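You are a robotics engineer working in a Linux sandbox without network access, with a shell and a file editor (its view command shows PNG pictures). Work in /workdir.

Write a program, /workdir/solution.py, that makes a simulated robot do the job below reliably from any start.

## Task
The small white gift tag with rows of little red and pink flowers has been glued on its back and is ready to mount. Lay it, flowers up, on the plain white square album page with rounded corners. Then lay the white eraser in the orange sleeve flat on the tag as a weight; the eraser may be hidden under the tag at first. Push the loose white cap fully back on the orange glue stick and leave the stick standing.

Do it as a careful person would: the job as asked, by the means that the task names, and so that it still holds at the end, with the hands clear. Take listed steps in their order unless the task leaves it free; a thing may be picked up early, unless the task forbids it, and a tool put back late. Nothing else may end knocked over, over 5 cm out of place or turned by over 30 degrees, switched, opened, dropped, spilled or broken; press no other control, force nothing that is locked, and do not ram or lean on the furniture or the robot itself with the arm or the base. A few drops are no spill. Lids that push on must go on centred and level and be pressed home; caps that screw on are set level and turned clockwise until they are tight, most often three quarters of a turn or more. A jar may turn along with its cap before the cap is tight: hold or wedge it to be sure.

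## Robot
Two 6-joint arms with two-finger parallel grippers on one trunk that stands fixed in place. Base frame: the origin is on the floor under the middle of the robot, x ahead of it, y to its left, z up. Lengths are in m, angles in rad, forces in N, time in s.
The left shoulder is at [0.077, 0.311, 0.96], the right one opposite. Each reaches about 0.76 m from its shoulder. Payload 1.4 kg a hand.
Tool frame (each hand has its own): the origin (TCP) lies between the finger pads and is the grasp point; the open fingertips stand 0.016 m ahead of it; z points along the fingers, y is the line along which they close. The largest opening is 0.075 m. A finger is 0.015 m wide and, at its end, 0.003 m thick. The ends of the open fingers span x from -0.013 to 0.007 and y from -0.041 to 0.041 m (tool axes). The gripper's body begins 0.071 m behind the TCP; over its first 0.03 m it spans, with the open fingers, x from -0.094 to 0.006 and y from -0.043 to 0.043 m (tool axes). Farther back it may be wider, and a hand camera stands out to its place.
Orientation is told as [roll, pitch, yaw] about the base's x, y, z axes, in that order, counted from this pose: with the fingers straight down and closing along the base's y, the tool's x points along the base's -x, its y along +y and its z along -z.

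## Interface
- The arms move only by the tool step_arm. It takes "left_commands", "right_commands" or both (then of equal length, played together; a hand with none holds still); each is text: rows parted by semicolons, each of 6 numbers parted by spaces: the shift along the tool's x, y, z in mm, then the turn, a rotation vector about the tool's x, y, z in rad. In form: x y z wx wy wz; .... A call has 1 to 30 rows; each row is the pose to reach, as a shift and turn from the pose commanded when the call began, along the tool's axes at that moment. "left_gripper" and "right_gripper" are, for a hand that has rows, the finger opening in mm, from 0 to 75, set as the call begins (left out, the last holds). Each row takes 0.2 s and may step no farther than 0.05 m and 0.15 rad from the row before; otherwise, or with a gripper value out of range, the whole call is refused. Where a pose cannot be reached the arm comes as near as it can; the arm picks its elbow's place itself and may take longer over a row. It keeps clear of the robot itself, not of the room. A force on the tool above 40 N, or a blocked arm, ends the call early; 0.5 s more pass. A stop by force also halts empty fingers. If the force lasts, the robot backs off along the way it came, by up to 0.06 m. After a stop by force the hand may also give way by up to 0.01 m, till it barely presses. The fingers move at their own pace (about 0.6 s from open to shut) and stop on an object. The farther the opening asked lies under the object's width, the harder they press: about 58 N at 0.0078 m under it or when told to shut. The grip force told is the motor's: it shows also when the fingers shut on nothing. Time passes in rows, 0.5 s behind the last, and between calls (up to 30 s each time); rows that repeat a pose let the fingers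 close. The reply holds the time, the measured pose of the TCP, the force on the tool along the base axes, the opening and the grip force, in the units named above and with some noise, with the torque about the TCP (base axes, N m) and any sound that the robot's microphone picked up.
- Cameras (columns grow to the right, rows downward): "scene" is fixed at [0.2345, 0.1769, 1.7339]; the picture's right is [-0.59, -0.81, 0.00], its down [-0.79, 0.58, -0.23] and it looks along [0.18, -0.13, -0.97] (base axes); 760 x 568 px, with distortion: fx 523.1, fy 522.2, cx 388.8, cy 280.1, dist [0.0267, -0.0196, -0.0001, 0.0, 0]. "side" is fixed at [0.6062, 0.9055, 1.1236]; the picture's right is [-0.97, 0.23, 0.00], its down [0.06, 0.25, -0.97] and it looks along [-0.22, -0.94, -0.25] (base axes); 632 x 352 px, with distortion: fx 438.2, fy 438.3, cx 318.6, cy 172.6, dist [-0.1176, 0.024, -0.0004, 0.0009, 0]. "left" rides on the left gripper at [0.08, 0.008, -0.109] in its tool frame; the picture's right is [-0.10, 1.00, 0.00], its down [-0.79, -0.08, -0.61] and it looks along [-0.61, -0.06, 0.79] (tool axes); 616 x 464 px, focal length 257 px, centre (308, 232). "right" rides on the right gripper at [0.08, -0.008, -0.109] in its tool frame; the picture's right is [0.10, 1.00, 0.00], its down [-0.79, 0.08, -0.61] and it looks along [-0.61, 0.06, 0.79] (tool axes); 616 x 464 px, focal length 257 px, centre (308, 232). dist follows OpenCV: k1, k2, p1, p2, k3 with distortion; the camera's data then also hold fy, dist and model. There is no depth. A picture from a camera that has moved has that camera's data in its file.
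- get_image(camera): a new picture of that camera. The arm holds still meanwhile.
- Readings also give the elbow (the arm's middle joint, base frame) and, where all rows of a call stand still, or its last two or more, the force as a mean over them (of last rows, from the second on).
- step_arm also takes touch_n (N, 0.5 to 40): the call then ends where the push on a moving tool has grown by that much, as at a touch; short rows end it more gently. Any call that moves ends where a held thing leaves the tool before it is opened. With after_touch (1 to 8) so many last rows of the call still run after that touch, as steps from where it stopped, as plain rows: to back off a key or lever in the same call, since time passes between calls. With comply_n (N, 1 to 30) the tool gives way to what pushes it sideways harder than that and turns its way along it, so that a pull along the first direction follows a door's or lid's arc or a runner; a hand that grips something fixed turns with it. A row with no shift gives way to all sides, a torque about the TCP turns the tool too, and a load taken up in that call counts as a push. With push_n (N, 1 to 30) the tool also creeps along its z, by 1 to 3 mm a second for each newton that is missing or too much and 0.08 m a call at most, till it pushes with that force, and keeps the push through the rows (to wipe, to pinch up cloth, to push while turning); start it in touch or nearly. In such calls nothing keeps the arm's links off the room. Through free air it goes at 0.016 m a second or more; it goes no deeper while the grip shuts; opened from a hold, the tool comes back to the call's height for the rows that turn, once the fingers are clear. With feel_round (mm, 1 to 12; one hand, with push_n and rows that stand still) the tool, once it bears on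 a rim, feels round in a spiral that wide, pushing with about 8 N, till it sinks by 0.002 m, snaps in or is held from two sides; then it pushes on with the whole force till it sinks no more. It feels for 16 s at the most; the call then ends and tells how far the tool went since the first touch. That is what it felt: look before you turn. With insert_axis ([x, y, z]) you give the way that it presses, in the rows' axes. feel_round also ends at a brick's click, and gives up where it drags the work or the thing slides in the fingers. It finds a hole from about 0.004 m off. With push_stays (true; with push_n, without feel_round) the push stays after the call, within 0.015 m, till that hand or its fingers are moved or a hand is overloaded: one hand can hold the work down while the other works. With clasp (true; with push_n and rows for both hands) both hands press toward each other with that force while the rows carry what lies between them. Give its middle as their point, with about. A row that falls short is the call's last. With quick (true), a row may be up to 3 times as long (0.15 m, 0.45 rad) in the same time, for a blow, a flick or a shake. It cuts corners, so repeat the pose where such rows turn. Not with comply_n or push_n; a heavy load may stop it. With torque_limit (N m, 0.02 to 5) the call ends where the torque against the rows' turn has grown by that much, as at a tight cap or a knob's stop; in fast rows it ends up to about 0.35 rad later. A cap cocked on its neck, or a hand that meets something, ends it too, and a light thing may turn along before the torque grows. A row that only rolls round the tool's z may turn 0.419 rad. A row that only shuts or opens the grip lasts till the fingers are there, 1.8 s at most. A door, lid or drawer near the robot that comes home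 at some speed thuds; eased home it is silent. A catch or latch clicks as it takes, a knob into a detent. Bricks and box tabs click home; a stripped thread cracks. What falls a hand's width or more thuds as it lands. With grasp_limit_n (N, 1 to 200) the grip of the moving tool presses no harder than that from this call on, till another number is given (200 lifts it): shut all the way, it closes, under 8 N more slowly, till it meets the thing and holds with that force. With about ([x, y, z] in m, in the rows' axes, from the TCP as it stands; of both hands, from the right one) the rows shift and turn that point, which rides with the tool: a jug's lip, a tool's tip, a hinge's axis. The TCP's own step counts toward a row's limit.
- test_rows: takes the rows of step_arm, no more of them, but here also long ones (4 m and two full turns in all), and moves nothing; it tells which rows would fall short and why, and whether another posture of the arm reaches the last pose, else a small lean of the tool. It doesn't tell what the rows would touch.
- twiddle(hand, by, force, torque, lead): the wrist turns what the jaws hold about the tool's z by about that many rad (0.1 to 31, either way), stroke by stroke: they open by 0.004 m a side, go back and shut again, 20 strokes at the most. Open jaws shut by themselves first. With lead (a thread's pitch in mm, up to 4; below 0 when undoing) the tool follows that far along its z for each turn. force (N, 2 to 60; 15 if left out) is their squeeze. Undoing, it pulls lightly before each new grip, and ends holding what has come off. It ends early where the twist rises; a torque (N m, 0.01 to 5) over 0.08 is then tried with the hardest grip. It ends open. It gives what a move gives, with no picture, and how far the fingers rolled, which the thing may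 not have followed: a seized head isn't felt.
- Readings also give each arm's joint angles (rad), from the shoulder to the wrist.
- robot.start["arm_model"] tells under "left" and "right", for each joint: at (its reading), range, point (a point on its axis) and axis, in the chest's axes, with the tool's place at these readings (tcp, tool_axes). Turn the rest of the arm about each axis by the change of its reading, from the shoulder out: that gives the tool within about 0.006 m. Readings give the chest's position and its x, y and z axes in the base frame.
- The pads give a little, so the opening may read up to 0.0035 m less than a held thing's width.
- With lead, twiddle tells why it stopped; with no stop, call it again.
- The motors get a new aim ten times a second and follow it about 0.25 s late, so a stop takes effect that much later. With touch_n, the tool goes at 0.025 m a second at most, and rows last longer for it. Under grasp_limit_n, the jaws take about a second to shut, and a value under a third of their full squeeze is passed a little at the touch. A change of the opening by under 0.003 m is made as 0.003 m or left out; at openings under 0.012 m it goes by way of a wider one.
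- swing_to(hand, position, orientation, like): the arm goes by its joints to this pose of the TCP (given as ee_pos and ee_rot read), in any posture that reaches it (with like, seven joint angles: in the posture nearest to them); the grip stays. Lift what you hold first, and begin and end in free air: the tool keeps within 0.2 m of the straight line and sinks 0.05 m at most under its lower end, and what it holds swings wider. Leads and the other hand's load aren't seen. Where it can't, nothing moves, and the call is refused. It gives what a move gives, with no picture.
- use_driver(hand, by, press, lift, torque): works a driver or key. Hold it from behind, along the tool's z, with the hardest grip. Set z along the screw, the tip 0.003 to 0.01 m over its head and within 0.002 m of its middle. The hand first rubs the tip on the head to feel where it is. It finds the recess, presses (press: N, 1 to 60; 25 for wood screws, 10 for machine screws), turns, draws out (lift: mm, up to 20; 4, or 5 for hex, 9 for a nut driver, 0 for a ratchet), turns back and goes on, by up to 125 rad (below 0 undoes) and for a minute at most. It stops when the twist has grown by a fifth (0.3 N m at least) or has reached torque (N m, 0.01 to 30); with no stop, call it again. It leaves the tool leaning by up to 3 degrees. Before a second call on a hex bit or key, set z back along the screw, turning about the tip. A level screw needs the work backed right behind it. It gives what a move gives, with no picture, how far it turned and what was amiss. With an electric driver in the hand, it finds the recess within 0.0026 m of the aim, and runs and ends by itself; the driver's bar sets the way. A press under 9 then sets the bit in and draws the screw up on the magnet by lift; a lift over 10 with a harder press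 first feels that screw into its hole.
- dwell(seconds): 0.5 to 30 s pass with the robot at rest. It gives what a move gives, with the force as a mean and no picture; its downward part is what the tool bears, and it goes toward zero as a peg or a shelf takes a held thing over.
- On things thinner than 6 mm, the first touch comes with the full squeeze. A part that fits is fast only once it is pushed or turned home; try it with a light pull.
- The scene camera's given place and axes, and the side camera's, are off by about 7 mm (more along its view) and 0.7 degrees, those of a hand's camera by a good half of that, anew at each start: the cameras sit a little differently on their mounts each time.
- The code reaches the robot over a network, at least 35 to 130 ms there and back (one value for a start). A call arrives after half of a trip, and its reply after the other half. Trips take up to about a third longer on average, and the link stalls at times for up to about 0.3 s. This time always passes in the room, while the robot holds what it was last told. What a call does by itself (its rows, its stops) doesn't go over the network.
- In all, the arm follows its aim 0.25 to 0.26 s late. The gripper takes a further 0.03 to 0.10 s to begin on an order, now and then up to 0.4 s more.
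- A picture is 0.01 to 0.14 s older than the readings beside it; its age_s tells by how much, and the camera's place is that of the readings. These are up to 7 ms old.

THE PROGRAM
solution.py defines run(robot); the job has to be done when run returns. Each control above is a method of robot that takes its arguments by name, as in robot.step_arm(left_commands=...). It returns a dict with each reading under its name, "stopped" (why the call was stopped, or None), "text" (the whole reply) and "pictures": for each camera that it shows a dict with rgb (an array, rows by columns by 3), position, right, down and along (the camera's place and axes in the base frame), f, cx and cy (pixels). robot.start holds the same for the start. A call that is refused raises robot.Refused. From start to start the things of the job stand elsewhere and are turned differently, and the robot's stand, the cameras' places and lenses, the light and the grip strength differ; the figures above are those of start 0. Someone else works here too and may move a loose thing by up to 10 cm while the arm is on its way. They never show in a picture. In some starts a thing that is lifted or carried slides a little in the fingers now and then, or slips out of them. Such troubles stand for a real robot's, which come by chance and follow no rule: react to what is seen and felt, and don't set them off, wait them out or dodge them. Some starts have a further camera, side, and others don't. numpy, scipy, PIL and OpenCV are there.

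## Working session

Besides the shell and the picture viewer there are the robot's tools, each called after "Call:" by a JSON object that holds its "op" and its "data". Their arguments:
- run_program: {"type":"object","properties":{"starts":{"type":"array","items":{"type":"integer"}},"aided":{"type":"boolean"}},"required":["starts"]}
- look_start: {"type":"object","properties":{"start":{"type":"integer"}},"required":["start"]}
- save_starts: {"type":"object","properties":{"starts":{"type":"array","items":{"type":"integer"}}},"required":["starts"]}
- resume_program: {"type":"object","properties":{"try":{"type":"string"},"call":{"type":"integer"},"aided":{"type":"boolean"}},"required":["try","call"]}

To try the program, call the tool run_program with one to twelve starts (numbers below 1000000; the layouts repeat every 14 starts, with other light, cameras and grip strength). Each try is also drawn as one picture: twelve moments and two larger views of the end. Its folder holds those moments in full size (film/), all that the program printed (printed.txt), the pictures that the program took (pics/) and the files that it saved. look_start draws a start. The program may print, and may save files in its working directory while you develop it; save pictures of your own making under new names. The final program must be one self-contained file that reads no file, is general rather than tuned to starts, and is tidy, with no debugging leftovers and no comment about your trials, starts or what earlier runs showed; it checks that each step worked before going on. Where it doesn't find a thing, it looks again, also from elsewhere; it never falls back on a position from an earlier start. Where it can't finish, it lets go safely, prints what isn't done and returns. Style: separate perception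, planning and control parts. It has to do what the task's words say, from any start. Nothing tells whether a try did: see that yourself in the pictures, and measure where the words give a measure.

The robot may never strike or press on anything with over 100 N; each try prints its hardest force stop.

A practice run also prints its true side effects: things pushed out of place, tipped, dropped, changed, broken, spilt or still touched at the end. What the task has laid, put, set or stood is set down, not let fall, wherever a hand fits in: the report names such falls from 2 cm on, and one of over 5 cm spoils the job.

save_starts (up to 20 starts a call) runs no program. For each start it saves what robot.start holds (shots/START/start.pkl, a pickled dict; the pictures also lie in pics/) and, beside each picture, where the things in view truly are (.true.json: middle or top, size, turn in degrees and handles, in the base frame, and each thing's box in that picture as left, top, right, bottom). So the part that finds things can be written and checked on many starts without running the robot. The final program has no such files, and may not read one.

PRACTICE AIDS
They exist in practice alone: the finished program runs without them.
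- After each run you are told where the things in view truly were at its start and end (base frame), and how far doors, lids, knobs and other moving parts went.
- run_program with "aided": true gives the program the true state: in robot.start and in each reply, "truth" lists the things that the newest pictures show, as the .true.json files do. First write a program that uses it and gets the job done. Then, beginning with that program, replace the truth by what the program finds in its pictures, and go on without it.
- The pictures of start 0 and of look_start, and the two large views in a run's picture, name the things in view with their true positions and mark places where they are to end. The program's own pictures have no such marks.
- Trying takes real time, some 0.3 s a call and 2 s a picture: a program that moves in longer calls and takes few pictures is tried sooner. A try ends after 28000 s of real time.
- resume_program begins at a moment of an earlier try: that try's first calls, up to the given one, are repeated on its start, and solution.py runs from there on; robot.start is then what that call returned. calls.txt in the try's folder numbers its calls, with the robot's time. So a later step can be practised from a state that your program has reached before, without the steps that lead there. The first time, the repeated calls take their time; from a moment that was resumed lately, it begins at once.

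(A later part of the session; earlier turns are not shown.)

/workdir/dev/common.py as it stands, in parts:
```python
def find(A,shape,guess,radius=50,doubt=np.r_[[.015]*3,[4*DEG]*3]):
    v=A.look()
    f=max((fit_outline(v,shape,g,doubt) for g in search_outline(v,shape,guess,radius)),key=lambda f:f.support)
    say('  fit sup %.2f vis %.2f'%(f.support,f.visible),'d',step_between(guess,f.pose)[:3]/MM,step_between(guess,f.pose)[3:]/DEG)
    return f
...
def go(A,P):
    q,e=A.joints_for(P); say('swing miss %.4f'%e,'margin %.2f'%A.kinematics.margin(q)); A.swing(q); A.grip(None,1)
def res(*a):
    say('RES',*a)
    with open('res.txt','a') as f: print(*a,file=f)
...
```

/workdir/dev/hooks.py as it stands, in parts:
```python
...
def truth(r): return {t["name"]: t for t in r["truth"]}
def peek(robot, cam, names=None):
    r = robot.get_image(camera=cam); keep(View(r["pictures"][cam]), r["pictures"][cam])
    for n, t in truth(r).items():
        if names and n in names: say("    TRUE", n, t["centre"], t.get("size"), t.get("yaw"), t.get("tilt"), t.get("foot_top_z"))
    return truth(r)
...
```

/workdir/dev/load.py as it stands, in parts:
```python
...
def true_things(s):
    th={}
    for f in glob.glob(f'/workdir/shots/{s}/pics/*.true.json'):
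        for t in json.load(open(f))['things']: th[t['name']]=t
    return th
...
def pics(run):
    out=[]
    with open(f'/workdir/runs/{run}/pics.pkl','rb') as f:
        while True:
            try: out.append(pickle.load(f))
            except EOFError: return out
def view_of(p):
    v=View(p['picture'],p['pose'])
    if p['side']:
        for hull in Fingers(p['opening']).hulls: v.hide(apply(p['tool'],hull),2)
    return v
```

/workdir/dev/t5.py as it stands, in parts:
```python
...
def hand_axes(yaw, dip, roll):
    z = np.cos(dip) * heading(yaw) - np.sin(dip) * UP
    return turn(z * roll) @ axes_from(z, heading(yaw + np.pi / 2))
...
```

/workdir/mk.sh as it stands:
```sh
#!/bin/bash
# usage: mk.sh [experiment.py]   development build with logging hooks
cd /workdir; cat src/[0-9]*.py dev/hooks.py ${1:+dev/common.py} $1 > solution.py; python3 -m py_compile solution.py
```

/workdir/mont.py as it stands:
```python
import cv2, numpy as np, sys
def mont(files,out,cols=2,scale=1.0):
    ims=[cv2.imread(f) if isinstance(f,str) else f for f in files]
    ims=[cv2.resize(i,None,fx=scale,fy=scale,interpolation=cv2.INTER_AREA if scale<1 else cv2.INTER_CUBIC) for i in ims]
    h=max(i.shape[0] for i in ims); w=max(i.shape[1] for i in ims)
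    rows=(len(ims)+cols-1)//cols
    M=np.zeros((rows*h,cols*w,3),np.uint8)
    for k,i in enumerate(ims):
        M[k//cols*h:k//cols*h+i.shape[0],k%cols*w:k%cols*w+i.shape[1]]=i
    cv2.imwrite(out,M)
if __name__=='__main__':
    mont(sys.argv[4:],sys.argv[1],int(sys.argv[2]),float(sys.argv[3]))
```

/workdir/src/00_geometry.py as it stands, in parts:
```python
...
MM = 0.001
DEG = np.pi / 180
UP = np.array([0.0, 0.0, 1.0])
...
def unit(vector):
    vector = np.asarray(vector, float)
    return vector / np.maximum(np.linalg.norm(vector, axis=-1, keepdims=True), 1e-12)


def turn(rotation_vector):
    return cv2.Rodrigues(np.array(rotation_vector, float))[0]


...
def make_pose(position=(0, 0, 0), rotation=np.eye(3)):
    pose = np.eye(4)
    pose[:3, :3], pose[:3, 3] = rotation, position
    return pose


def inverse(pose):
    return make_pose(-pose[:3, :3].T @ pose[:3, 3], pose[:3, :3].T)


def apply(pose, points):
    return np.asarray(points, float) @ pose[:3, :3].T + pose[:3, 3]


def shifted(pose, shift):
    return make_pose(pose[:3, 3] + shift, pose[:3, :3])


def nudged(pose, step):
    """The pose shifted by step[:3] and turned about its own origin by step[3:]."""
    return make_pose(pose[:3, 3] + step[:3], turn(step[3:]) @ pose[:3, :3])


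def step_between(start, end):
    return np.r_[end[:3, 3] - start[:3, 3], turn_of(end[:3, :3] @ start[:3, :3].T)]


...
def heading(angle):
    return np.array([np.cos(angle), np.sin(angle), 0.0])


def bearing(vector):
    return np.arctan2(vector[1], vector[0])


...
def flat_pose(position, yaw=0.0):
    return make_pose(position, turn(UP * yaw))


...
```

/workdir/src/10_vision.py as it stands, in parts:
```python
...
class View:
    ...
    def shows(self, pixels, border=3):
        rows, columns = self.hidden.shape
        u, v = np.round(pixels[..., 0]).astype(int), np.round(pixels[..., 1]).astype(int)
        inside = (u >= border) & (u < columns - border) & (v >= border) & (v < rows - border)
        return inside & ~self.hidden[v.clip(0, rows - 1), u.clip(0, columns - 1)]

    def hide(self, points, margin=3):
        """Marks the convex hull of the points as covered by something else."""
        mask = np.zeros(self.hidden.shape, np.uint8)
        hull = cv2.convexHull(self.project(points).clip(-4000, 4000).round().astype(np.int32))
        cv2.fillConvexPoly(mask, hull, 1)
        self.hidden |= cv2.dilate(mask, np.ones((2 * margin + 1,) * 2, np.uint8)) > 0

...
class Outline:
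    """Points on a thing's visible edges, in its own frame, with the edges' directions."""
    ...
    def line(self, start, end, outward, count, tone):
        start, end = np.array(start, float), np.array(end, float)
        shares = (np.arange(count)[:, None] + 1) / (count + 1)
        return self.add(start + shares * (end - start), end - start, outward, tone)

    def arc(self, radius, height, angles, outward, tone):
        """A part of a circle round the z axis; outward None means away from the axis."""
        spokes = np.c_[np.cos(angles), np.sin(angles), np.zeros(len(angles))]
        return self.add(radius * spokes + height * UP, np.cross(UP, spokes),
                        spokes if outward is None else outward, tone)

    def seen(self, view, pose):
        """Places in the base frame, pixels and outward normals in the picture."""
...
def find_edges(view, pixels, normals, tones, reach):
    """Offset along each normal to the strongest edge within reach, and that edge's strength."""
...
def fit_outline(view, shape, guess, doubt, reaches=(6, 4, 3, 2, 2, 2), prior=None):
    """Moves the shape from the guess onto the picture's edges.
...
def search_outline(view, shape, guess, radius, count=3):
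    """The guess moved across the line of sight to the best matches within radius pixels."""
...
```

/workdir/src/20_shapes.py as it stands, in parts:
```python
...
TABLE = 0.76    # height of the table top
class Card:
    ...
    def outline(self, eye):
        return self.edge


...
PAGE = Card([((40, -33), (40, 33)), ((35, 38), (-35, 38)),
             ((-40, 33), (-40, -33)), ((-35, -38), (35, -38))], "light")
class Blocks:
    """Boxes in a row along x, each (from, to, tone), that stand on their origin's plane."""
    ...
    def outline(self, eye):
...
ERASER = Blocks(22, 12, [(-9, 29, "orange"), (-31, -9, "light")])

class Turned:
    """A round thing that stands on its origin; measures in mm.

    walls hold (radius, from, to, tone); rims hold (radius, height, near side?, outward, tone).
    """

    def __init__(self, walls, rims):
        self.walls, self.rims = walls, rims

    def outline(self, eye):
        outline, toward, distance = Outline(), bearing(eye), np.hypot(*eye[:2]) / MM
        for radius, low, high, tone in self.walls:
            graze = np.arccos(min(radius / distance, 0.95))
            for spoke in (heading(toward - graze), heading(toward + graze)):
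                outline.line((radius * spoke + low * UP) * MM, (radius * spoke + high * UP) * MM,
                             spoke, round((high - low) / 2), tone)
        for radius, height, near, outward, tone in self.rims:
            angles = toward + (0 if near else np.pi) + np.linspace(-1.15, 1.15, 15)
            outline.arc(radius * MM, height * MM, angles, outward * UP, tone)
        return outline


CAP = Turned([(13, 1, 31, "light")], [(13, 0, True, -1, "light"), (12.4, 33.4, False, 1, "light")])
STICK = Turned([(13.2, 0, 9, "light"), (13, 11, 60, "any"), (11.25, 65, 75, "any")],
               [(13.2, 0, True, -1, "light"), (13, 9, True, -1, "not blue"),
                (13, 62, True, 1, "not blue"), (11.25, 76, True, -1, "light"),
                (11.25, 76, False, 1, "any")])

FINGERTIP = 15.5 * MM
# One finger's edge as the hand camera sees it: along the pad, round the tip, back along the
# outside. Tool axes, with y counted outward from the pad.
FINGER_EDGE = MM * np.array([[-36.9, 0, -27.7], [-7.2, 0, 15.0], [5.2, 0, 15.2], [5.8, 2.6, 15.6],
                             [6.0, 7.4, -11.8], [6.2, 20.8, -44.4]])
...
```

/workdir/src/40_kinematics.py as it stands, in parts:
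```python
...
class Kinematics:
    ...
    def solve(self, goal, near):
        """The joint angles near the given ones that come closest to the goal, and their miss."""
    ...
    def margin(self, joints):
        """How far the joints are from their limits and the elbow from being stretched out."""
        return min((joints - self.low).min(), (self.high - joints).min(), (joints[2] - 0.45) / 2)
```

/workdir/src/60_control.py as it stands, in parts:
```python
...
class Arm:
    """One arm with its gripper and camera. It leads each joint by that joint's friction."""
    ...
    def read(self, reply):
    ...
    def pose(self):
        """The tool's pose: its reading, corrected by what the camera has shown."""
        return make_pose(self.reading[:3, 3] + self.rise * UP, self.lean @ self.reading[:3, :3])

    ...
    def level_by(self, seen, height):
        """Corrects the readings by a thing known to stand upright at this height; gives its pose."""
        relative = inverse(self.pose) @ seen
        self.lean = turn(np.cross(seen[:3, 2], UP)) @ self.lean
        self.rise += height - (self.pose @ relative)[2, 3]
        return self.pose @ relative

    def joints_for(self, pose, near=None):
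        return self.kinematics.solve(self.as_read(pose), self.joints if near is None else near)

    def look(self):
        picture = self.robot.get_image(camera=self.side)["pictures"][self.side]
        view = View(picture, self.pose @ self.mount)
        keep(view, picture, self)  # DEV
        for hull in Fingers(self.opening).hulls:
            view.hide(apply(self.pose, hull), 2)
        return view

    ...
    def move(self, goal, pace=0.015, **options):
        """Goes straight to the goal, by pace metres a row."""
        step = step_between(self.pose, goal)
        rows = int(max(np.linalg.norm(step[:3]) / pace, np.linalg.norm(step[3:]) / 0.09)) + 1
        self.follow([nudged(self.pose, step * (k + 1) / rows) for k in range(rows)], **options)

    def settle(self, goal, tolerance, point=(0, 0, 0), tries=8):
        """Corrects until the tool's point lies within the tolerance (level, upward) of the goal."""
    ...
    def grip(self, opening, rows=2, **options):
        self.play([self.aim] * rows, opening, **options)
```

View /workdir/v/a.png

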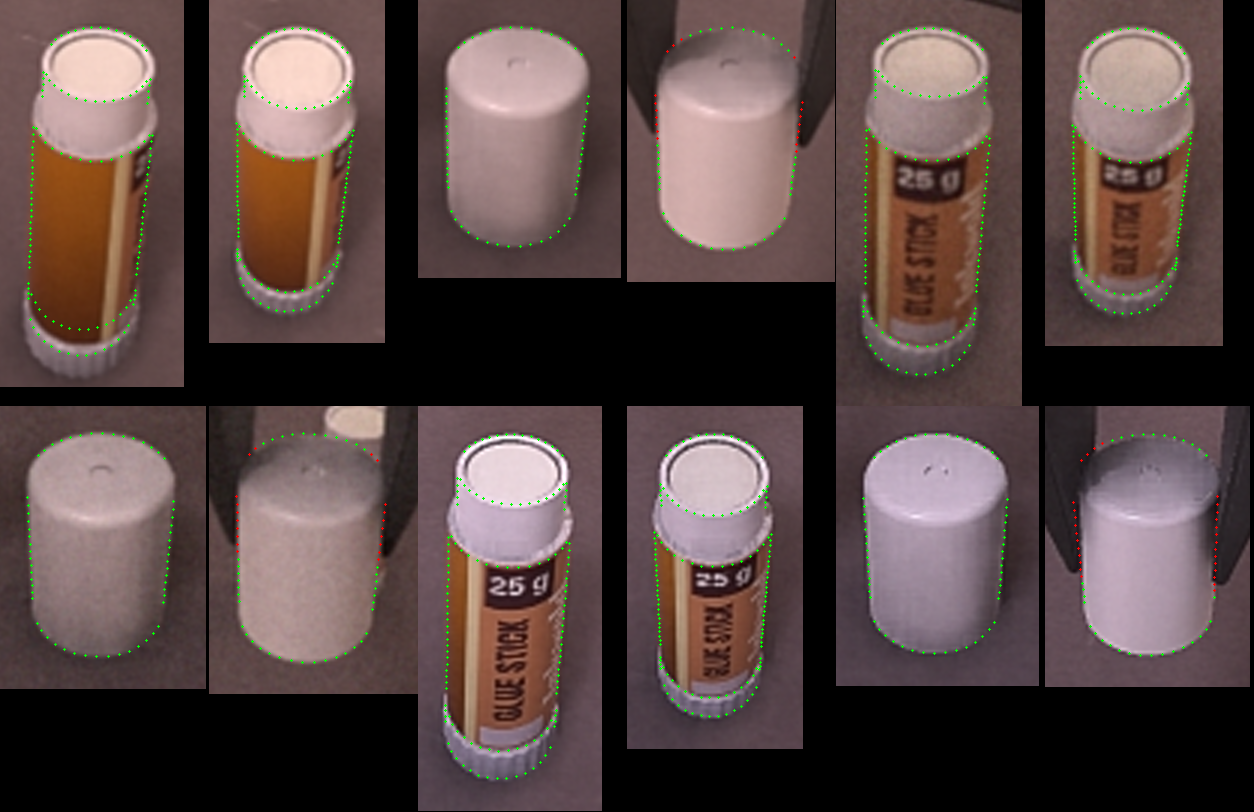

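```bash
cd /workdir && cat > dev/bundle.py <<'E'
from load import *
def bundle(make,params,free,data,doubt,rounds=8):
    params=dict(params)
    for it in range(rounds):
        shape=make(**params); H=np.zeros((len(free),)*2); g=np.zeros(len(free)); sup=[]
        for d in data:
            v=d[0]; f=fit_outline(v,shape,d[1],doubt,(4,3,2,2)); d[1]=f.pose; sup.append(f.support)
            eye=apply(inverse(f.pose),v.pose[:3,3]); o=shape.outline(eye); pl,px,n=o.seen(v,f.pose)
            off,st=find_edges(v,px,n,o.tones,2); w=v.shows(px)*np.clip(st/5,0,1)**2/(1+(off/.5)**2)
            Jp=np.stack([((o.seen(v,nudged(f.pose,1e-5*a))[1]-px)*n).sum(1)/1e-5 for a in np.eye(6)],1)
            Js=[]
            for k in free:
                o2=make(**{**params,k:params[k]+1e-3}).outline(eye)
                Js.append(((o2.seen(v,f.pose)[1]-px)*n).sum(1)/1e-3 if len(o2.points)==len(px) else 0*off)
            Js=np.stack(Js,1); A=Jp.T@(Jp*w[:,None])+np.diag(.09/doubt**2); B=Jp.T@(Js*w[:,None])
            H+=Js.T@(Js*w[:,None])-B.T@np.linalg.solve(A,B); g+=Js.T@(w*off)-B.T@np.linalg.solve(A,Jp.T@(w*off))
        for k,x in zip(free,np.linalg.solve(H+1e-3*np.eye(len(free)),g)): params[k]+=x
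    print({k:round(float(x),2) for k,x in params.items()},'support %.2f min %.2f'%(np.mean(sup),min(sup)))
    return params
E
cat > dev/t8.py <<'E'
from bundle import *
ROUND=np.r_[[.015]*3,4*DEG,4*DEG,1e-3]
def stick(rk=14,zb=0,zk=9,rk2=13,rl=13,zl=62,rn=11.5,rt=11.3,zt=76,zf=76):
    return Turned([(rk,0,8,"light"),(rl,11,59,"any"),(rn,69,75,"any")],[(rk,zb,True,-1,"light"),(rk2,zk,True,-1,"not blue"),(rl,zl,True,1,"not blue"),(rt,zf,True,-1,"light"),(rt,zt,False,1,"any")])
def cap(r=13,rt=12.4,zt=33.4): return Turned([(r,1,31,"light")],[(r,0,True,-1,"light"),(rt,zt,False,1,"light")])
DS,DC=[],[]
for s in (1,3,10):
    T=true_things(s); P=pics(f'018_start{s}'); kinds=[l.split()[1] for l in open(f'runs/018_start{s}/dev.txt') if l.startswith('VIEW')]
    for p,kind in zip(P,kinds):
        if kind=='held': continue
        v=view_of(p); n,shape,D=('glue stick',stick(),DS) if kind=='stick' else ('glue stick cap',cap(),DC)
        g=flat_pose([*T[n]['centre'][:2],TABLE])
        D.append([v,max((fit_outline(v,shape,h,ROUND) for h in search_outline(v,shape,g,50)),key=lambda f:f.support).pose,g,p['tool'],s])
import inspect
dflt=lambda f:{k:v.default for k,v in inspect.signature(f).parameters.items()}
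for s in (1,3,10,None):
    bundle(stick,dflt(stick),['rk','zk','rl','zl','rn','rt','zf'],[d for d in DS if s in(None,d[4])],ROUND)
    bundle(cap,dflt(cap),['rt','zt'],[d for d in DC if s in(None,d[4])],ROUND)
for d in DS+DC:
    e=step_between(d[3],d[2]@inverse(d[1])@d[3]); print(d[4],e[:3]*1000,e[3:]/DEG)
def eraser(a=-9,b=29,w=22,h=12): return Blocks(w,h,[(a,b,"orange"),(-31,a,"light")])
P=pics('013_start0'); DE=[]
for p in P[18:22]:
    v=view_of(p); g=flat_pose([.55,.26,TABLE],np.pi/2); dd=np.r_[[.015]*3,[4*DEG]*3]
    DE.append([v,max((fit_outline(v,ERASER,h,dd) for h in search_outline(v,ERASER,g,50)),key=lambda f:f.support).pose])
bundle(eraser,dflt(eraser),['a','w','h'],DE,dd)
for d in DE: print(step_between(g,d[1])[:3]*1000,step_between(g,d[1])[3:]/DEG)
E
python3 dev/t8.py 2>&1 | tail -60
```

```text
{'rk': 13.72, 'zb': 0.0, 'zk': 9.35, 'rk2': 13.0, 'rl': 12.72, 'zl': 62.41, 'rn': 11.3, 'rt': 11.32, 'zt': 76.0, 'zf': 75.64} support 0.90 min 0.85
{'r': 13.0, 'rt': 12.32, 'zt': 32.67} support 0.99 min 0.97
{'rk': 13.64, 'zb': 0.0, 'zk': 9.1, 'rk2': 13.0, 'rl': 12.59, 'zl': 62.92, 'rn': 11.08, 'rt': 11.18, 'zt': 76.0, 'zf': 76.29} support 0.91 min 0.78
{'r': 13.0, 'rt': 12.22, 'zt': 32.74} support 0.99 min 0.97
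{'rk': 13.66, 'zb': 0.0, 'zk': 8.98, 'rk2': 13.0, 'rl': 12.92, 'zl': 62.91, 'rn': 11.29, 'rt': 11.38, 'zt': 76.0, 'zf': 76.18} support 0.94 min 0.82
{'r': 13.0, 'rt': 12.29, 'zt': 32.91} support 0.98 min 0.95
{'rk': 13.68, 'zb': 0.0, 'zk': 9.17, 'rk2': 13.0, 'rl': 12.78, 'zl': 62.85, 'rn': 11.22, 'rt': 11.3, 'zt': 76.0, 'zf': 76.09} support 0.92 min 0.77
{'r': 13.0, 'rt': 12.28, 'zt': 32.77} support 0.99 min 0.93
1 [ 1.41 -0.79  0.89] [-0.54 -0.41 -0.  ]
1 [-0.93 -1.14  2.95] [-1.11 -0.67 -0.01]
1 [0.87 1.11 2.49] [-1.38 -1.46 -0.01]
1 [-2.76 -0.68  2.96] [-0.5  -0.01 -0.01]
1 [0.35 0.47 1.34] [-0.32 -0.5  -0.  ]
1 [-2.37 -0.12  3.89] [-1.62 -0.76 -0.03]
1 [ 1.55  0.9  -1.09] [ 0.25 -0.25  0.  ]
3 [ 3.62  1.82 -2.91] [-0.65  4.24  0.  ]
3 [-1.14 -0.57 -2.33] [0.22 1.93 0.01]
3 [-1.24  0.11 -1.77] [-0.47  1.78  0.01]
3 [ 0.96 -2.48 -2.63] [1.05 1.99 0.01]
3 [-0.2  -0.05 -1.9 ] [0.19 1.92 0.  ]
3 [-1.62 -0.68 -2.56] [0.4  2.03 0.01]
10 [ 1.1   0.22 -0.03] [0.33 0.39 0.  ]
10 [-0.41 -0.54  0.72] [-0.15  0.35 -0.  ]
10 [0.39 0.51 3.45] [-2.38  2.37 -0.01]
10 [-1.87 -1.37  0.95] [0.43 0.93 0.  ]
10 [0.29 0.07 0.29] [0.49 0.33 0.  ]
10 [-1.53 -0.01  1.29] [-0.68  0.32 -0.  ]
10 [ 0.97  0.18 -0.76] [0.87 0.35 0.  ]
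1 [-2.95  0.09  0.7 ] [ 0.83 -2.68  0.  ]
1 [-0.42  0.12 -0.05] [ 1.22 -2.32  0.  ]
1 [1.27 0.31 0.29] [ 0.44 -1.83  0.02]
1 [-1.19 -0.64  1.78] [-0.43 -2.64  0.04]
1 [0.25 0.26 0.63] [-0.   -1.66  0.01]
1 [-0.39  0.17  0.95] [ 0.34 -2.67  0.02]
3 [-3.69 -3.48  0.02] [ 1.1  -0.49 -0.01]
3 [-0.16 -2.37 -0.77] [ 0.73  0.16 -0.01]
3 [-0.89 -2.5  -1.43] [ 0.57  0.48 -0.01]
3 [-0.68 -1.96 -1.7 ] [ 0.73  0.79 -0.02]
3 [-1.48 -2.24 -0.87] [ 1.02 -0.18 -0.02]
3 [-1.08 -2.83 -1.49] [ 1.52 -0.61 -0.02]
10 [-3.04 -1.34  1.08] [ 1.02 -1.52 -0.  ]
10 [-1.41 -0.98  0.76] [ 1.64 -1.4  -0.01]
10 [-0.5  -1.67  0.55] [ 1.58 -1.7   0.01]
10 [-1.87 -1.17  0.99] [ 0.13 -1.37  0.01]
10 [-1.39 -1.63  1.09] [ 0.97 -1.6  -0.01]
10 [-1.06 -1.5   1.04] [ 1.13 -1.94 -0.01]
{'a': -8.38, 'b': 29.0, 'w': 22.06, 'h': 11.32} support 0.77 min 0.72
[ 8.67  4.31 -3.73] [4.31 1.81 2.64]
[ 4.13  3.22 -3.75] [4.01 0.44 2.55]
[ 2.46  2.19 -2.06] [ 3.62 -0.39  2.19]
[ 1.54  1.37 -2.91] [ 3.8  -0.33  2.74]
```

```bash
cd /workdir && python3 - <<'E'
s=open('src/20_shapes.py').read()
a=s.index('class Turned:'); b=s.index('FINGERTIP = ')
s=s[:a]+'''class Turned:
    """A round thing that stands on its origin; measures in mm.

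    A wall runs from one (radius, height) to another and has a tone. A rim has a (radius, height),
    the side of it that shows, the way out of the thing (1 is up) and a tone.
    """

    def __init__(self, walls, rims):
        self.walls, self.rims = walls, rims

    def outline(self, eye):
        outline, toward, distance = Outline(), bearing(eye), np.hypot(*eye[:2]) / MM
        for low, high, tone in self.walls:
            graze = np.arccos(min(low[0] / distance, 0.95))
            for spoke in (heading(toward - graze), heading(toward + graze)):
                ends = [(radius * spoke + height * UP) * MM for radius, height in (low, high)]
                outline.line(*ends, spoke, round((high[1] - low[1]) / 2), tone)
        for (radius, height), side, outward, tone in self.rims:
            angles = toward + (np.pi if side == "far" else 0) + np.linspace(-1.15, 1.15, 15)
            outline.arc(radius * MM, height * MM, angles, outward * UP, tone)
        return outline


CAP = Turned([((13, 1), (13, 31), "light")],
             [((13, 0), "near", -1, "light"), ((12.3, 33), "far", 1, "light")])
STICK = Turned([((13.7, 0), (13.7, 8), "light"), ((12.8, 11), (12.8, 59), "any"),
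                ((11.25, 69), (11.25, 75), "any")],
               [((13.7, 0), "near", -1, "light"), ((13, 9.15), "near", -1, "not blue"),
                ((12.8, 62.85), "near", 1, "not blue"), ((11.3, 76), "near", -1, "light"),
                ((11.3, 76), "far", 1, "any")])

'''+s[b:]
open('src/20_shapes.py','w').write(s)
E
cat > dev/t8.py <<'E'
from bundle import *
ROUND=np.r_[[.015]*3,4*DEG,4*DEG,1e-3]; FIX=np.r_[[.015]*3,.02*DEG,.02*DEG,1e-3]
def cap(r=13,r1=13,r0=13,rt=12.3,zt=33.2): return Turned([((r,1),(r1,31),"light")],[((r0,0),"near",-1,"light"),((rt,zt),"far",1,"light")])
DC=[]
for s in (1,3,10):
    T=true_things(s); P=pics(f'018_start{s}'); kinds=[l.split()[1] for l in open(f'runs/018_start{s}/dev.txt') if l.startswith('VIEW')]
    gs=flat_pose([*T['glue stick']['centre'][:2],TABLE]); ups=[]
    for p,kind in zip(P,kinds):
        v=view_of(p)
        if kind=='stick': ups.append(max((fit_outline(v,STICK,h,ROUND) for h in search_outline(v,STICK,gs,50)),key=lambda f:f.support).up)
        if kind=='cap':
            g=flat_pose([*T['glue stick cap']['centre'][:2],TABLE]); g[:3,:3]=turn(np.cross(UP,np.median(ups,0)))
            DC.append([v,max((fit_outline(v,CAP,h,FIX) for h in search_outline(v,CAP,g,50)),key=lambda f:f.support).pose,flat_pose(g[:3,3]),p['tool'],s])
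            gp=flat_pose(T['album page']['centre'],T['album page']['yaw']*DEG); f=max((fit_outline(v,PAGE,h,np.r_[[.015]*3,[4*DEG]*3]) for h in search_outline(v,PAGE,gp,50)),key=lambda f:f.support)
            print(s,'page',f.support,f.visible,f.up/DEG,'stick',np.median(ups,0)/DEG)
import inspect
dflt=lambda f:{k:v.default for k,v in inspect.signature(f).parameters.items()}
for s in (1,3,10,None):
    bundle(cap,dflt(cap),['r','r1','r0','rt'],[d for d in DC if s in(None,d[4])],FIX)
for d in DC:
    e=step_between(d[3],d[2]@inverse(d[1])@d[3]); print(d[4],e[:3]*1000,e[3:]/DEG)
E
python3 dev/t8.py 2>&1 | tail -60
```

```text
1 page 1.0 0.8222222222222222 [ 1.48  0.26 57.28] stick [ 0.53 -0.53 57.29]
1 page 1.0 0.5333333333333333 [ 1.42  0.77 57.27] stick [ 0.53 -0.53 57.29]
1 page 1.0 0.5444444444444444 [ 1.92 -0.16 57.26] stick [ 0.53 -0.53 57.29]
1 page 1.0 0.7333333333333333 [ 1.67 -0.9  57.26] stick [ 0.53 -0.53 57.29]
1 page 1.0 0.5444444444444444 [ 1.46  0.21 57.28] stick [ 0.53 -0.53 57.29]
1 page 1.0 0.4444444444444444 [ 1.54 -0.03 57.28] stick [ 0.53 -0.53 57.29]
3 page 1.0 0.6444444444444445 [-1.39  0.16 57.28] stick [-1.85  0.28 57.27]
3 page 1.0 0.35555555555555557 [-0.47  0.14 57.29] stick [-1.85  0.28 57.27]
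3 page 1.0 0.6444444444444445 [-1.21  0.09 57.28] stick [-1.85  0.28 57.27]
3 page 1.0 0.7 [-1.28  0.42 57.28] stick [-1.85  0.28 57.27]
3 page 1.0 0.4666666666666667 [-1.24  0.29 57.28] stick [-1.85  0.28 57.27]
3 page 1.0 0.3888888888888889 [-1.37  0.39 57.28] stick [-1.85  0.28 57.27]
10 page 1.0 0.7777777777777778 [ 0.54  0.53 57.29] stick [-0.26  0.34 57.29]
10 page 1.0 0.5 [ 0.65  1.14 57.28] stick [-0.26  0.34 57.29]
10 page 1.0 0.5111111111111111 [ 1.02  0.44 57.28] stick [-0.26  0.34 57.29]
10 page 1.0 0.8555555555555555 [ 0.68 -0.17 57.29] stick [-0.26  0.34 57.29]
10 page 1.0 0.6 [ 0.48  0.66 57.29] stick [-0.26  0.34 57.29]
10 page 1.0 0.5 [ 0.48  0.67 57.29] stick [-0.26  0.34 57.29]
{'r': 13.44, 'r1': 13.1, 'r0': 13.48, 'rt': 12.88, 'zt': 33.2} support 0.98 min 0.95
{'r': 13.42, 'r1': 13.07, 'r0': 13.42, 'rt': 12.81, 'zt': 33.2} support 0.99 min 0.97
{'r': 13.31, 'r1': 12.98, 'r0': 13.29, 'rt': 12.67, 'zt': 33.2} support 0.98 min 0.95
{'r': 13.39, 'r1': 13.05, 'r0': 13.4, 'rt': 12.79, 'zt': 33.2} support 0.99 min 0.95
1 [0.34 2.29 3.11] [-0.5  -0.54 -0.01]
1 [1.02 1.81 2.  ] [-0.46 -0.52 -0.01]
1 [ 1.2  -0.38  2.82] [-0.57 -0.58 -0.  ]
1 [-1.69 -1.53  4.02] [-0.59 -0.56  0.  ]
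1 [-0.77 -0.26  3.28] [-0.53 -0.53 -0.  ]
1 [-1.52 -0.42  3.08] [-0.54 -0.54 -0.  ]
3 [ 0.14 -2.22  2.67] [ 0.27  1.82 -0.  ]
3 [ 0.77 -2.34  2.13] [ 0.25  1.82 -0.01]
3 [-1.15 -3.88  1.28] [ 0.22  1.78 -0.01]
3 [-2.14 -2.67  0.53] [ 0.28  1.85 -0.  ]
3 [-1.74 -2.5   1.51] [ 0.26  1.84 -0.01]
3 [-1.96 -3.24  0.48] [0.28 1.85 0.  ]
10 [-0.74 -0.47  4.22] [ 0.35  0.25 -0.  ]
10 [-0.32  0.15  3.3 ] [ 0.39  0.27 -0.  ]
10 [-0.14 -1.94  2.95] [0.3  0.21 0.  ]
10 [-2.89 -2.08  3.26] [ 0.28  0.24 -0.  ]
10 [-1.8  -1.84  3.55] [ 0.33  0.26 -0.  ]
10 [-2.22 -1.97  3.16] [ 0.33  0.26 -0.  ]
```

```bash
cd /workdir && cat > dev/t8.py <<'E'
from bundle import *
FIX=np.r_[.015,.015,2e-5,.02*DEG,.02*DEG,1e-3]
def cap(r=13.2,r1=13,r0=13.2,rt=12.5,zt=33): return Turned([((r,1),(r1,31),"light")],[((r0,0),"near",-1,"light"),((rt,zt),"far",1,"light")])
def stick(rk=13.7,zk=9.15,rl=12.8,zl=62.85,rn=11.25,rt=11.3,zt=76):
    return Turned([((rk, 0), (rk, 8), "light"), ((rl, 11), (rl, 59), "any"),((rn, 69), (rn, 75), "any")],
               [((rk, 0), "near", -1, "light"), ((13, zk), "near", -1, "not blue"),((rl, zl), "near", 1, "not blue"), ((rt, zt), "near", -1, "light"),((rt, zt), "far", 1, "any")])
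DC=[];DS=[]
for s in (1,3,10):
    T=true_things(s); P=pics(f'018_start{s}'); kinds=[l.split()[1] for l in open(f'runs/018_start{s}/dev.txt') if l.startswith('VIEW')]
    for p,kind in zip(P,kinds):
        if kind=='held': continue
        v=view_of(p)
        gp=flat_pose(T['album page']['centre'],T['album page']['yaw']*DEG); gp[2,3]=.7604
        f=max((fit_outline(v,PAGE,h,np.r_[[.015]*3,[4*DEG]*3]) for h in search_outline(v,PAGE,gp,50)),key=lambda f:f.support)
        if f.visible<.5 or f.support<.9: continue
        v.pose=gp@inverse(f.pose)@v.pose
        n,shape,D=('glue stick',stick(),DS) if kind=='stick' else ('glue stick cap',cap(),DC)
        g=flat_pose([*T[n]['centre'][:2],TABLE])
        f2=max((fit_outline(v,shape,h,FIX,prior=g) for h in search_outline(v,shape,g,20)),key=lambda f:f.support)
        D.append([v,f2.pose,g,p['tool'],s])
import inspect
dflt=lambda f:{k:v.default for k,v in inspect.signature(f).parameters.items()}
for s in (1,3,10,None):
    print(s,sum(s in(None,d[4]) for d in DC),sum(s in(None,d[4]) for d in DS))
    bundle(cap,dflt(cap),['r','r1','r0','rt','zt'],[d for d in DC if s in(None,d[4])],FIX)
    x=[d for d in DS if s in(None,d[4])]
    if x: bundle(stick,dflt(stick),['rk','zk','rl','zl','rn','rt','zt'],x,FIX)
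for d in DC+DS: print(d[4],step_between(d[2],d[1])[:3]*1000)
E
python3 dev/t8.py 2>&1 | tail -60
```

```text
1 5 6
{'r': 13.12, 'r1': 12.82, 'r0': 12.96, 'rt': 12.36, 'zt': 32.77} support 0.99 min 0.97
{'rk': 13.68, 'zk': 9.13, 'rl': 12.68, 'zl': 61.34, 'rn': 11.32, 'rt': 11.52, 'zt': 74.89} support 0.79 min 0.47
3 3 5
{'r': 13.39, 'r1': 13.05, 'r0': 13.25, 'rt': 12.55, 'zt': 33.5} support 0.99 min 0.97
{'rk': 13.62, 'zk': 8.83, 'rl': 12.67, 'zl': 61.49, 'rn': 11.33, 'rt': 11.52, 'zt': 74.99} support 0.93 min 0.91
10 6 6
{'r': 13.05, 'r1': 12.75, 'r0': 13.09, 'rt': 12.59, 'zt': 32.07} support 0.98 min 0.95
{'rk': 13.72, 'zk': 8.36, 'rl': 12.93, 'zl': 61.76, 'rn': 11.4, 'rt': 11.5, 'zt': 75.2} support 0.87 min 0.58
None 14 17
{'r': 13.16, 'r1': 12.83, 'r0': 13.1, 'rt': 12.51, 'zt': 32.41} support 0.97 min 0.75
{'rk': 13.71, 'zk': 8.71, 'rl': 12.78, 'zl': 61.58, 'rn': 11.35, 'rt': 11.5, 'zt': 75.06} support 0.87 min 0.42
1 [-0.28  1.22 -0.05]
1 [-0.36  1.07 -0.04]
1 [-0.72  1.2   0.03]
1 [ 0.04  1.31 -0.04]
1 [-0.19  1.06 -0.02]
3 [ 4.17 -0.69  0.04]
3 [3.41 1.97 0.05]
3 [ 5.02 -0.08  0.14]
10 [-0.67  0.75 -0.  ]
10 [-0.85  0.66 -0.01]
10 [-0.76  0.99  0.02]
10 [-0.89  1.28 -0.08]
10 [-0.55  1.34 -0.13]
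10 [-0.33  1.5  -0.19]
1 [ 0.2   1.42 -0.06]
1 [ 0.53  1.8  -0.19]
1 [0.19 2.83 0.04]
1 [ 0.48  1.54 -0.07]
1 [ 2.22  6.37 -0.12]
1 [ 0.24  1.39 -0.02]
3 [ 2.45  1.85 -0.04]
3 [ 2.83  2.13 -0.16]
3 [ 2.17  4.09 -0.29]
3 [ 2.74  1.78 -0.02]
3 [ 3.35  2.29 -0.  ]
10 [-0.14  0.3  -0.01]
10 [0.02 0.43 0.02]
10 [-0.02  1.47 -0.02]
10 [-0.12  0.27  0.05]
10 [7.99 5.49 0.02]
10 [-0.23  0.25  0.03]
```

```bash
cd /workdir && python3 - <<'E'
s=open('src/20_shapes.py').read()
a=s.index('CAP = Turned'); b=s.index('FINGERTIP = ')
s=s[:a]+'''CAP_HEIGHT, NECK_TOP, SHOULDER = 33.5 * MM, 75.6 * MM, 62.1 * MM
CAP = Turned([((13.15, 1), (12.9, 31), "light")],
             [((13.1, 0), "near", -1, "light"), ((12.5, 33), "far", 1, "light")])
STICK = Turned([((13.7, 0), (13.7, 8), "light"), ((12.8, 11), (12.8, 59), "any"),
                ((11.4, 69), (11.4, 75), "any")],
               [((13.7, 0), "near", -1, "light"), ((13, 8.9), "near", -1, "not blue"),
                ((12.8, 62.1), "near", 1, "not blue"), ((11.5, 75.6), "near", -1, "light"),
                ((11.5, 75.6), "far", 1, "any")])

'''+s[b:]
open('src/20_shapes.py','w').write(s)
E
cat >> dev/common.py <<'E'
ROUND=np.r_[[.015]*3,4*DEG,4*DEG,1e-3]; UPR=np.r_[[.01]*3,.4*DEG,.4*DEG,1e-3]
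def cyl(pose,r,h): return apply(pose,[r*heading(a)+z*UP for a in np.arange(16)*np.pi/8 for z in (0,h)])
def fit(v,shape,guess,radius,doubt):
    return max((fit_outline(v,shape,g,doubt,prior=guess) for g in search_outline(v,shape,guess,radius)),key=lambda f:f.support)
E
cat > dev/e14.py <<'E'
def run(robot):
    T=truth(robot.start); foot=lambda n:flat_pose([*T[n]['centre'][:2],TABLE])
    cap,stick=foot('glue stick cap'),foot('glue stick')
    R=Arm(robot,'right'); L=Arm(robot,'left'); K=R.kinematics; N=['glue stick cap','glue stick']
    b=bearing(stick[:3,3]-K.base); bc=bearing(cap[:3,3]-K.base)
    for dip in range(90,40,-5):
        q,e=R.joints_for(make_pose(stick[:3,3]+.135*UP,hand_axes(b,dip*DEG,0)))
        if e<1e-4 and K.margin(q)>.2: break
    res('dip',dip)
    go(L,make_pose(stick[:3,3]+.17*heading(b+1.7)+.13*UP,hand_axes(b+1.7-np.pi,50*DEG,0)))
    go(R,make_pose(stick[:3,3]+.125*UP,hand_axes(b,dip*DEG,0)))
    stick=R.level_by(find(R,STICK,stick,50,ROUND).pose,TABLE)
    Rc=hand_axes(bc,dip*DEG,0)
    R.move(make_pose(cap[:3,3]+.13*UP,Rc)); R.move(make_pose(cap[:3,3]+.065*UP,Rc),hold=1,opening=.05)
    cap=find(R,CAP,cap,40,UPR).pose
    R.settle(make_pose(cap[:3,3]+.032*UP,Rc),(1*MM,2*MM)); cap=find(R,CAP,cap,10,UPR).pose
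    R.grip(0,6,grasp_limit_n=15); held=inverse(R.pose)@find(R,CAP,cap,10,UPR).pose
    R.move(shifted(R.pose,.1*UP),hold=1); held=inverse(R.pose)@find(R,CAP,R.pose@held,10,UPR).pose
    def over(z,dx=0,dy=0): return flat_pose(stick[:3,3]+(NECK_TOP+z*MM)*UP+dx*MM*heading(b)+dy*MM*heading(b+np.pi/2),b-bc)@inverse(held)
    R.move(over(22),hold=1)
    def measure(tag,left=True):
        nonlocal stick
        v=R.look(); c=fit(v,CAP,R.pose@held,4,np.r_[[.002]*3,1*DEG,1*DEG,1e-3]); v.hide(cyl(c.pose,.0135,CAP_HEIGHT),2)
        s=fit(v,STICK,stick,15,UPR); stick=flat_pose(s.position); A=turn(-b*UP)
        d=A@((R.pose@held)[:3,3]-apply(s.pose,NECK_TOP*UP))/MM
        out=[tag,'R',d.round(1),'slip',(A@(c.position-(R.pose@held)[:3,3])/MM).round(1),'sup %.2f %.2f'%(s.support,c.support),'Fz',R.force[2]]
        if left:
            v=L.look(); s2=fit(v,STICK,stick,30,ROUND); g=s2.pose@inverse(s.pose)@R.pose@held
            c2=fit(v,CAP,g,4,np.r_[.0005,.0005,.002,1*DEG,1*DEG,1e-3]*[4,4,1,1,1,1]); d2=c2.position-apply(s2.pose,NECK_TOP*UP)
            ray=unit(c2.position-v.pose[:3,3]); d2-=ray*((d2-A.T@d*MM)@ray)
            out+=['L',(A@(inverse(s2.pose)[:3,:3]@d2)/MM).round(1),'sup %.2f %.2f'%(s2.support,c2.support)]
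        res(*out)
    measure('high')
    point=held[:3,3]
    for dx,dy in ((0,2),(0,-1.2),(2,0),(-1.2,0),(0,0)):
        R.settle(over(4,dx,dy),(.8*MM,1.5*MM),point); measure('hover',False)
        R.settle(over(4,dx,dy),(.5*MM,1.5*MM),point)
        R.move(over(-5,dx,dy),pace=.002,hold=1); measure('down %s %s'%(dx,dy))
        if dx or dy: R.move(over(6,dx,dy),pace=.004)
    peek(robot,'scene',N)
    for z in (-10,-15,-20,-25,-32):
        R.move(over(z),pace=.002,hold=1); measure('press %d'%z); peek(robot,'scene',N)
    R.move(R.pose,hold=1); R.grip(.05,4); R.move(shifted(R.pose,.04*UP),hold=1); R.look(); L.look(); peek(robot,'scene',N)
E
./mk.sh dev/e14.py
```

```text
(no output)
```

Call:
{"op": "run_program", "data": {"starts": [1,3], "aided": true}}

```text
start 1: the program ran to its end; ended at 157 s after 155 calls; force stops 0; side effects: none; picture: runs/019_start1/film.png
truly, at the start (base frame, m): floral tag middle [0.499, 0.26, 0.772], turned -90.0 degrees; album page middle [0.464, -0.014, 0.76], turned -2.0 degrees; eraser middle [0.5, 0.26, 0.766], turned -90.0 degrees; glue stick middle [0.477, -0.237, 0.803], turned -41.0 degrees; glue stick cap middle [0.44, -0.15, 0.777], turned -90.0 degrees; glue core middle [0.477, -0.237, 0.823], slid to -0.0 (shut 0.0, open 0.012); glue stick knob middle [0.477, -0.237, 0.764], turned to -0.0 degrees (shut 0.0, open 720.0)
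truly, at the end (base frame, m): floral tag middle [0.499, 0.26, 0.772], turned -90.0 degrees; album page middle [0.464, -0.014, 0.76], turned -2.0 degrees; eraser middle [0.5, 0.26, 0.766], turned -90.0 degrees; glue stick middle [0.476, -0.235, 0.803], turned -41.0 degrees; glue stick cap middle [0.476, -0.235, 0.844], turned -103.0 degrees; glue core middle [0.476, -0.235, 0.823], slid to 0.0 (shut 0.0, open 0.012); glue stick knob middle [0.476, -0.235, 0.764], turned to 0.0 degrees (shut 0.0, open 720.0); rubber stamp middle [0.7, -0.46, 0.792], turned -80.0 degrees; offcut card middle [0.779, -0.171, 0.76], turned 19.0 degrees; pear card middle [0.775, -0.118, 0.776], turned 23.0 degrees; bone folder middle [0.786, -0.061, 0.765], turned -174.0 degrees; ruler middle [0.816, -0.221, 0.762], turned -33.0 degrees; glue bottle middle [0.801, 0.114, 0.782], turned 146.0 degrees; sewing clip middle [0.767, 0.152, 0.765], turned 4.0 degrees; clip jaw middle [0.769, 0.152, 0.768], turned to 2.0 degrees (shut 0.0, open 32.0); punch pliers middle [0.863, -0.147, 0.775], turned 22.0 degrees
truly, parts that move: glue core slides from 0 (shut) to 12 (open) mm: -0 at the start, -0 to -0 on the way, 0 at the end; glue stick knob turns from 0 (shut) to 720 (open) degrees: -0 at the start, -0 to -0 on the way, 0 at the end; clip jaw turns from 0 (shut) to 32 (open) degrees: 2 at the start, 2 to 2 on the way, 2 at the end; pliers handle turns from 0 (shut) to 8 (open) degrees: -0 at the start, -0 to -0 on the way, -0 at the end

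start 3: the program ran to its end; ended at 114 s after 135 calls; force stops 0; side effects: glue stick tipped; glue stick/cap tipped; glue stick was pushed out of place; picture: runs/019_start3/film.png
truly, at the start (base frame, m): floral tag middle [0.499, 0.26, 0.772], turned -90.0 degrees; album page middle [0.531, 0.076, 0.76], turned 136.0 degrees; eraser middle [0.5, 0.26, 0.766], turned -90.0 degrees; glue stick middle [0.544, -0.124, 0.803], turned -104.0 degrees; glue stick cap middle [0.44, -0.15, 0.777], turned -90.0 degrees; glue core middle [0.544, -0.124, 0.823], slid to -0.0 (shut 0.0, open 0.012); glue stick knob middle [0.544, -0.124, 0.764], turned to -0.0 degrees (shut 0.0, open 720.0)
truly, at the end (base frame, m): floral tag middle [0.499, 0.26, 0.772], turned -90.0 degrees; album page middle [0.531, 0.076, 0.76], turned 136.0 degrees; eraser middle [0.5, 0.26, 0.766], turned -90.0 degrees; glue stick middle [0.494, -0.14, 0.773], turned -73.0 degrees; glue stick cap middle [0.567, -0.055, 0.773], turned -71.0 degrees; glue stick knob middle [0.531, -0.128, 0.773], turned to 0.0 degrees (shut 0.0, open 720.0); pear card middle [0.775, -0.118, 0.776], turned 23.0 degrees; bone folder middle [0.786, -0.061, 0.765], turned -174.0 degrees; offcut card middle [0.779, -0.171, 0.76], turned 19.0 degrees; glue bottle middle [0.801, 0.114, 0.782], turned 146.0 degrees; clip jaw middle [0.769, 0.152, 0.768], turned to 2.0 degrees (shut 0.0, open 32.0); punch pliers middle [0.863, -0.147, 0.775], turned 22.0 degrees; ruler middle [0.816, -0.221, 0.762], turned -33.0 degrees; offcut card middle [0.877, -0.022, 0.764], turned 154.0 degrees; offcut card middle [0.879, -0.025, 0.764], turned 153.0 degrees; luggage tag middle [0.875, -0.127, 0.763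], turned 178.0 degrees
truly, parts that move: glue core slides from 0 (shut) to 12 (open) mm: -0 at the start, -0 to -0 on the way, 0 at the end; glue stick knob turns from 0 (shut) to 720 (open) degrees: -0 at the start, -0 to -0 on the way, 0 at the end; clip jaw turns from 0 (shut) to 32 (open) degrees: 2 at the start, 2 to 2 on the way, 2 at the end; booklet cover turns from 0 (shut) to 178 (open) degrees: -0 at the start, -0 to -0 on the way, -0 at the end; pliers handle turns from 0 (shut) to 8 (open) degrees: -0 at the start, -0 to -0 on the way, -0 at the end
```

```bash
cd /workdir && for s in 1 3; do cat runs/019_start$s/res.txt; grep -h -E "TRUE glue stick cap|TEXT|swing" runs/019_start$s/dev.txt; done
```

```text
dip 90
high R [ 1.8  0.5 33.1] slip [ 0.1 -0.  -0.6] sup 0.86 0.73 Fz -0.8 L [-1.  -0.4 40. ] sup 0.93 0.57
hover R [ 1.3  0.9 28.4] slip [ 0.2 -0.1 -0.5] sup 0.89 0.73 Fz -3.4
down 0 2 R [-1.4  1.4 12.9] slip [ 0.2 -0.1 -0.5] sup 0.86 0.71 Fz -1.5 L [-2.8  0.8 16.7] sup 0.91 0.52
hover R [ 1.7 -0.9 22.9] slip [ 0.2 -0.1 -0.7] sup 0.87 0.69 Fz 0.7
down 0 -1.2 R [ 0.5 -0.8 14. ] slip [-0.3 -0.2 -0.5] sup 0.87 0.76 Fz 1.1 L [-0.9 -2.2 19.9] sup 0.93 0.60
hover R [ 5.  -1.  23.9] slip [ 0.4 -0.1 -0.7] sup 0.84 0.76 Fz 1.0
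down 2 0 R [ 1.6 -0.8 13.8] slip [ 0.3 -0.1 -0.4] sup 0.85 0.76 Fz -2.1 L [-0.2 -2.2 19.6] sup 0.92 0.58
hover R [-2.  -0.5 23.8] slip [ 0.2 -0.1 -0.6] sup 0.87 0.71 Fz -2.0
down -1.2 0 R [-0.6 -0.8 13.6] slip [ 0.5 -0.1 -0.4] sup 0.82 0.78 Fz 1.2 L [-2.5 -1.5 17.1] sup 0.91 0.53
hover R [ 1.6 -0.8 18.8] slip [ 0.3 -0.1 -0.6] sup 0.87 0.71 Fz -1.8
down 0 0 R [ 0.8 -0.4 14.8] slip [ 1.5  0.5 -1.2] sup 0.83 0.77 Fz 1.8 L [ 0.  -1.4 18.7] sup 0.95 0.53
press -10 R [-0.7 -0.3  5.8] slip [ 2.1  0.5 -0.8] sup 0.92 0.82 Fz 0.9 L [-0.7 -1.5 10.1] sup 0.86 0.63
press -15 R [-0.1 -0.5  4.8] slip [ 2.   0.5 -0.7] sup 0.89 0.84 Fz -0.3 L [-0.1 -1.6  8.2] sup 0.80 0.67
press -20 R [ 0.  -0.2 -6.3] slip [ 0.1  0.3 -1.1] sup 0.91 0.82 Fz 4.2 L [ -0.5   1.8 -12.8] sup 0.74 0.82
press -25 R [ 0.1 -0.2 -4.9] slip [-0.8  0.1 -0.6] sup 0.92 0.75 Fz 0.1 L [  0.5   2.  -12.5] sup 0.76 0.73
press -32 R [ -0.    0.2 -15. ] slip [ 0.5  0.5 -1.2] sup 0.90 0.91 Fz 2.6 L [  0.9   0.2 -13.6] sup 0.71 0.77
swing miss 0.0000 margin 0.49
swing miss 0.0000 margin 0.26
    TRUE glue stick cap [0.476, -0.238, 0.872] [0.026, 0.026, 0.034] -103.0 3 [0.854, 0.89]
    TRUE glue stick cap [0.475, -0.238, 0.863] [0.026, 0.026, 0.034] -103.0 2 [0.845, 0.88]
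    TRUE glue stick cap [0.476, -0.238, 0.861] [0.026, 0.026, 0.034] -103.0 2 [0.844, 0.879]
    TRUE glue stick cap [0.476, -0.238, 0.852] [0.026, 0.026, 0.034] -103.0 2 [0.835, 0.87]
    TRUE glue stick cap [0.476, -0.238, 0.852] [0.026, 0.026, 0.034] -103.0 3 [0.835, 0.87]
    TRUE glue stick cap [0.475, -0.237, 0.844] [0.026, 0.026, 0.034] -103.0 3 [0.826, 0.862]
    TRUE glue stick cap [0.476, -0.235, 0.844] [0.026, 0.026, 0.034] -103.0 0 [0.827, 0.861]
dip 70
high R [-0.7  0.3 21.6] slip [ 4.   0.4 -4.4] sup 0.91 0.87 Fz -1.1 L [ 3.1 -0.3 17.9] sup 0.78 0.57
hover R [-12.4   1.9  19.9] slip [ 4.   0.3 -4.4] sup 0.69 0.67 Fz -0.1
down 0 2 R [-9.3 -6.7 -1.7] slip [-6.5 -0.4  5.1] sup 0.27 0.47 Fz -0.6 L [-7.  -6.7 -0.2] sup 0.32 0.42
hover R [-3.3 -7.3  5.9] slip [ 1.6 -1.5 -4. ] sup 0.19 0.45 Fz -0.9
down 0 -1.2 R [ -1.1  -5.1 -10.3] slip [-6.2 -0.3  5.1] sup 0.19 0.53 Fz 0.5 L [-0.6 -6.4 -6.4] sup 0.23 0.43
hover R [ 0.2 -6.7  2.4] slip [-6.3 -0.4  5.2] sup 0.16 0.58 Fz -0.6
down 2 0 R [-1.5  3.  -9.6] slip [-6.6  1.8  5.3] sup 0.16 0.46 Fz 0.9 L [ -1.3   3.1 -11.9] sup 0.25 0.40
hover R [-0.3 -6.8  2.8] slip [-6.  -0.5  4.9] sup 0.20 0.53 Fz -0.5
down -1.2 0 R [-9.3 -6.3 -9.9] slip [-0.5 -1.2 -1.6] sup 0.18 0.47 Fz 1.4 L [ -1.6  -2.  -14.4] sup 0.24 0.30
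hover R [-7.1 -6.3 -3.7] slip [-6.4 -0.4  5.3] sup 0.17 0.56 Fz -0.8
down 0 0 R [-15.1   4.5   4.6] slip [-6.6  1.8  5.2] sup 0.20 0.54 Fz 1.1 L [-13.2   3.2   9.1] sup 0.16 0.37
press -10 R [-9.  -6.2 -4.4] slip [-6.5 -0.4  5.3] sup 0.14 0.58 Fz -0.3 L [-6.3 -5.6 -4.5] sup 0.16 0.35
press -15 R [-8.  -6.5 -2.9] slip [-6.  -0.6  4.9] sup 0.18 0.55 Fz -0.3 L [ 0.5 -5.5 -0.6] sup 0.13 0.35
press -20 R [ -8.5  -5.5 -20.6] slip [-5.  -0.7  4.3] sup 0.21 0.61 Fz 1.8 L [ -5.5  -8.1 -13.2] sup 0.20 0.25
press -25 R [-10.6  -6.9 -22.2] slip [-5.8 -1.1  6.9] sup 0.19 0.47 Fz -1.6 L [ -2.6  -4.3 -21.7] sup 0.29 0.33
press -32 R [-11.1  -6.6 -31.6] slip [ 3.5 -2.4 -2.8] sup 0.21 0.38 Fz 2.6 L [ -5.1   0.3 -32.5] sup 0.26 0.25
swing miss 0.0000 margin 0.60
swing miss 0.0000 margin 0.25
    TRUE glue stick cap [0.546, -0.08, 0.826] [0.026, 0.026, 0.034] -78.0 66 [0.804, 0.848]
    TRUE glue stick cap [0.559, -0.075, 0.809] [0.026, 0.026, 0.034] -78.0 66 [0.787, 0.83]
    TRUE glue stick cap [0.565, -0.071, 0.795] [0.026, 0.026, 0.034] -78.0 66 [0.774, 0.817]
    TRUE glue stick cap [0.569, -0.064, 0.779] [0.026, 0.026, 0.034] -79.0 66 [0.757, 0.8]
    TRUE glue stick cap [0.569, -0.06, 0.776] [0.026, 0.026, 0.034] -75.0 78 [0.757, 0.796]
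    TRUE glue stick cap [0.572, -0.057, 0.776] [0.026, 0.026, 0.034] -75.0 78 [0.757, 0.796]
    TRUE glue stick cap [0.567, -0.055, 0.773] [0.026, 0.026, 0.034] -71.0 89 [0.754, 0.791]
```

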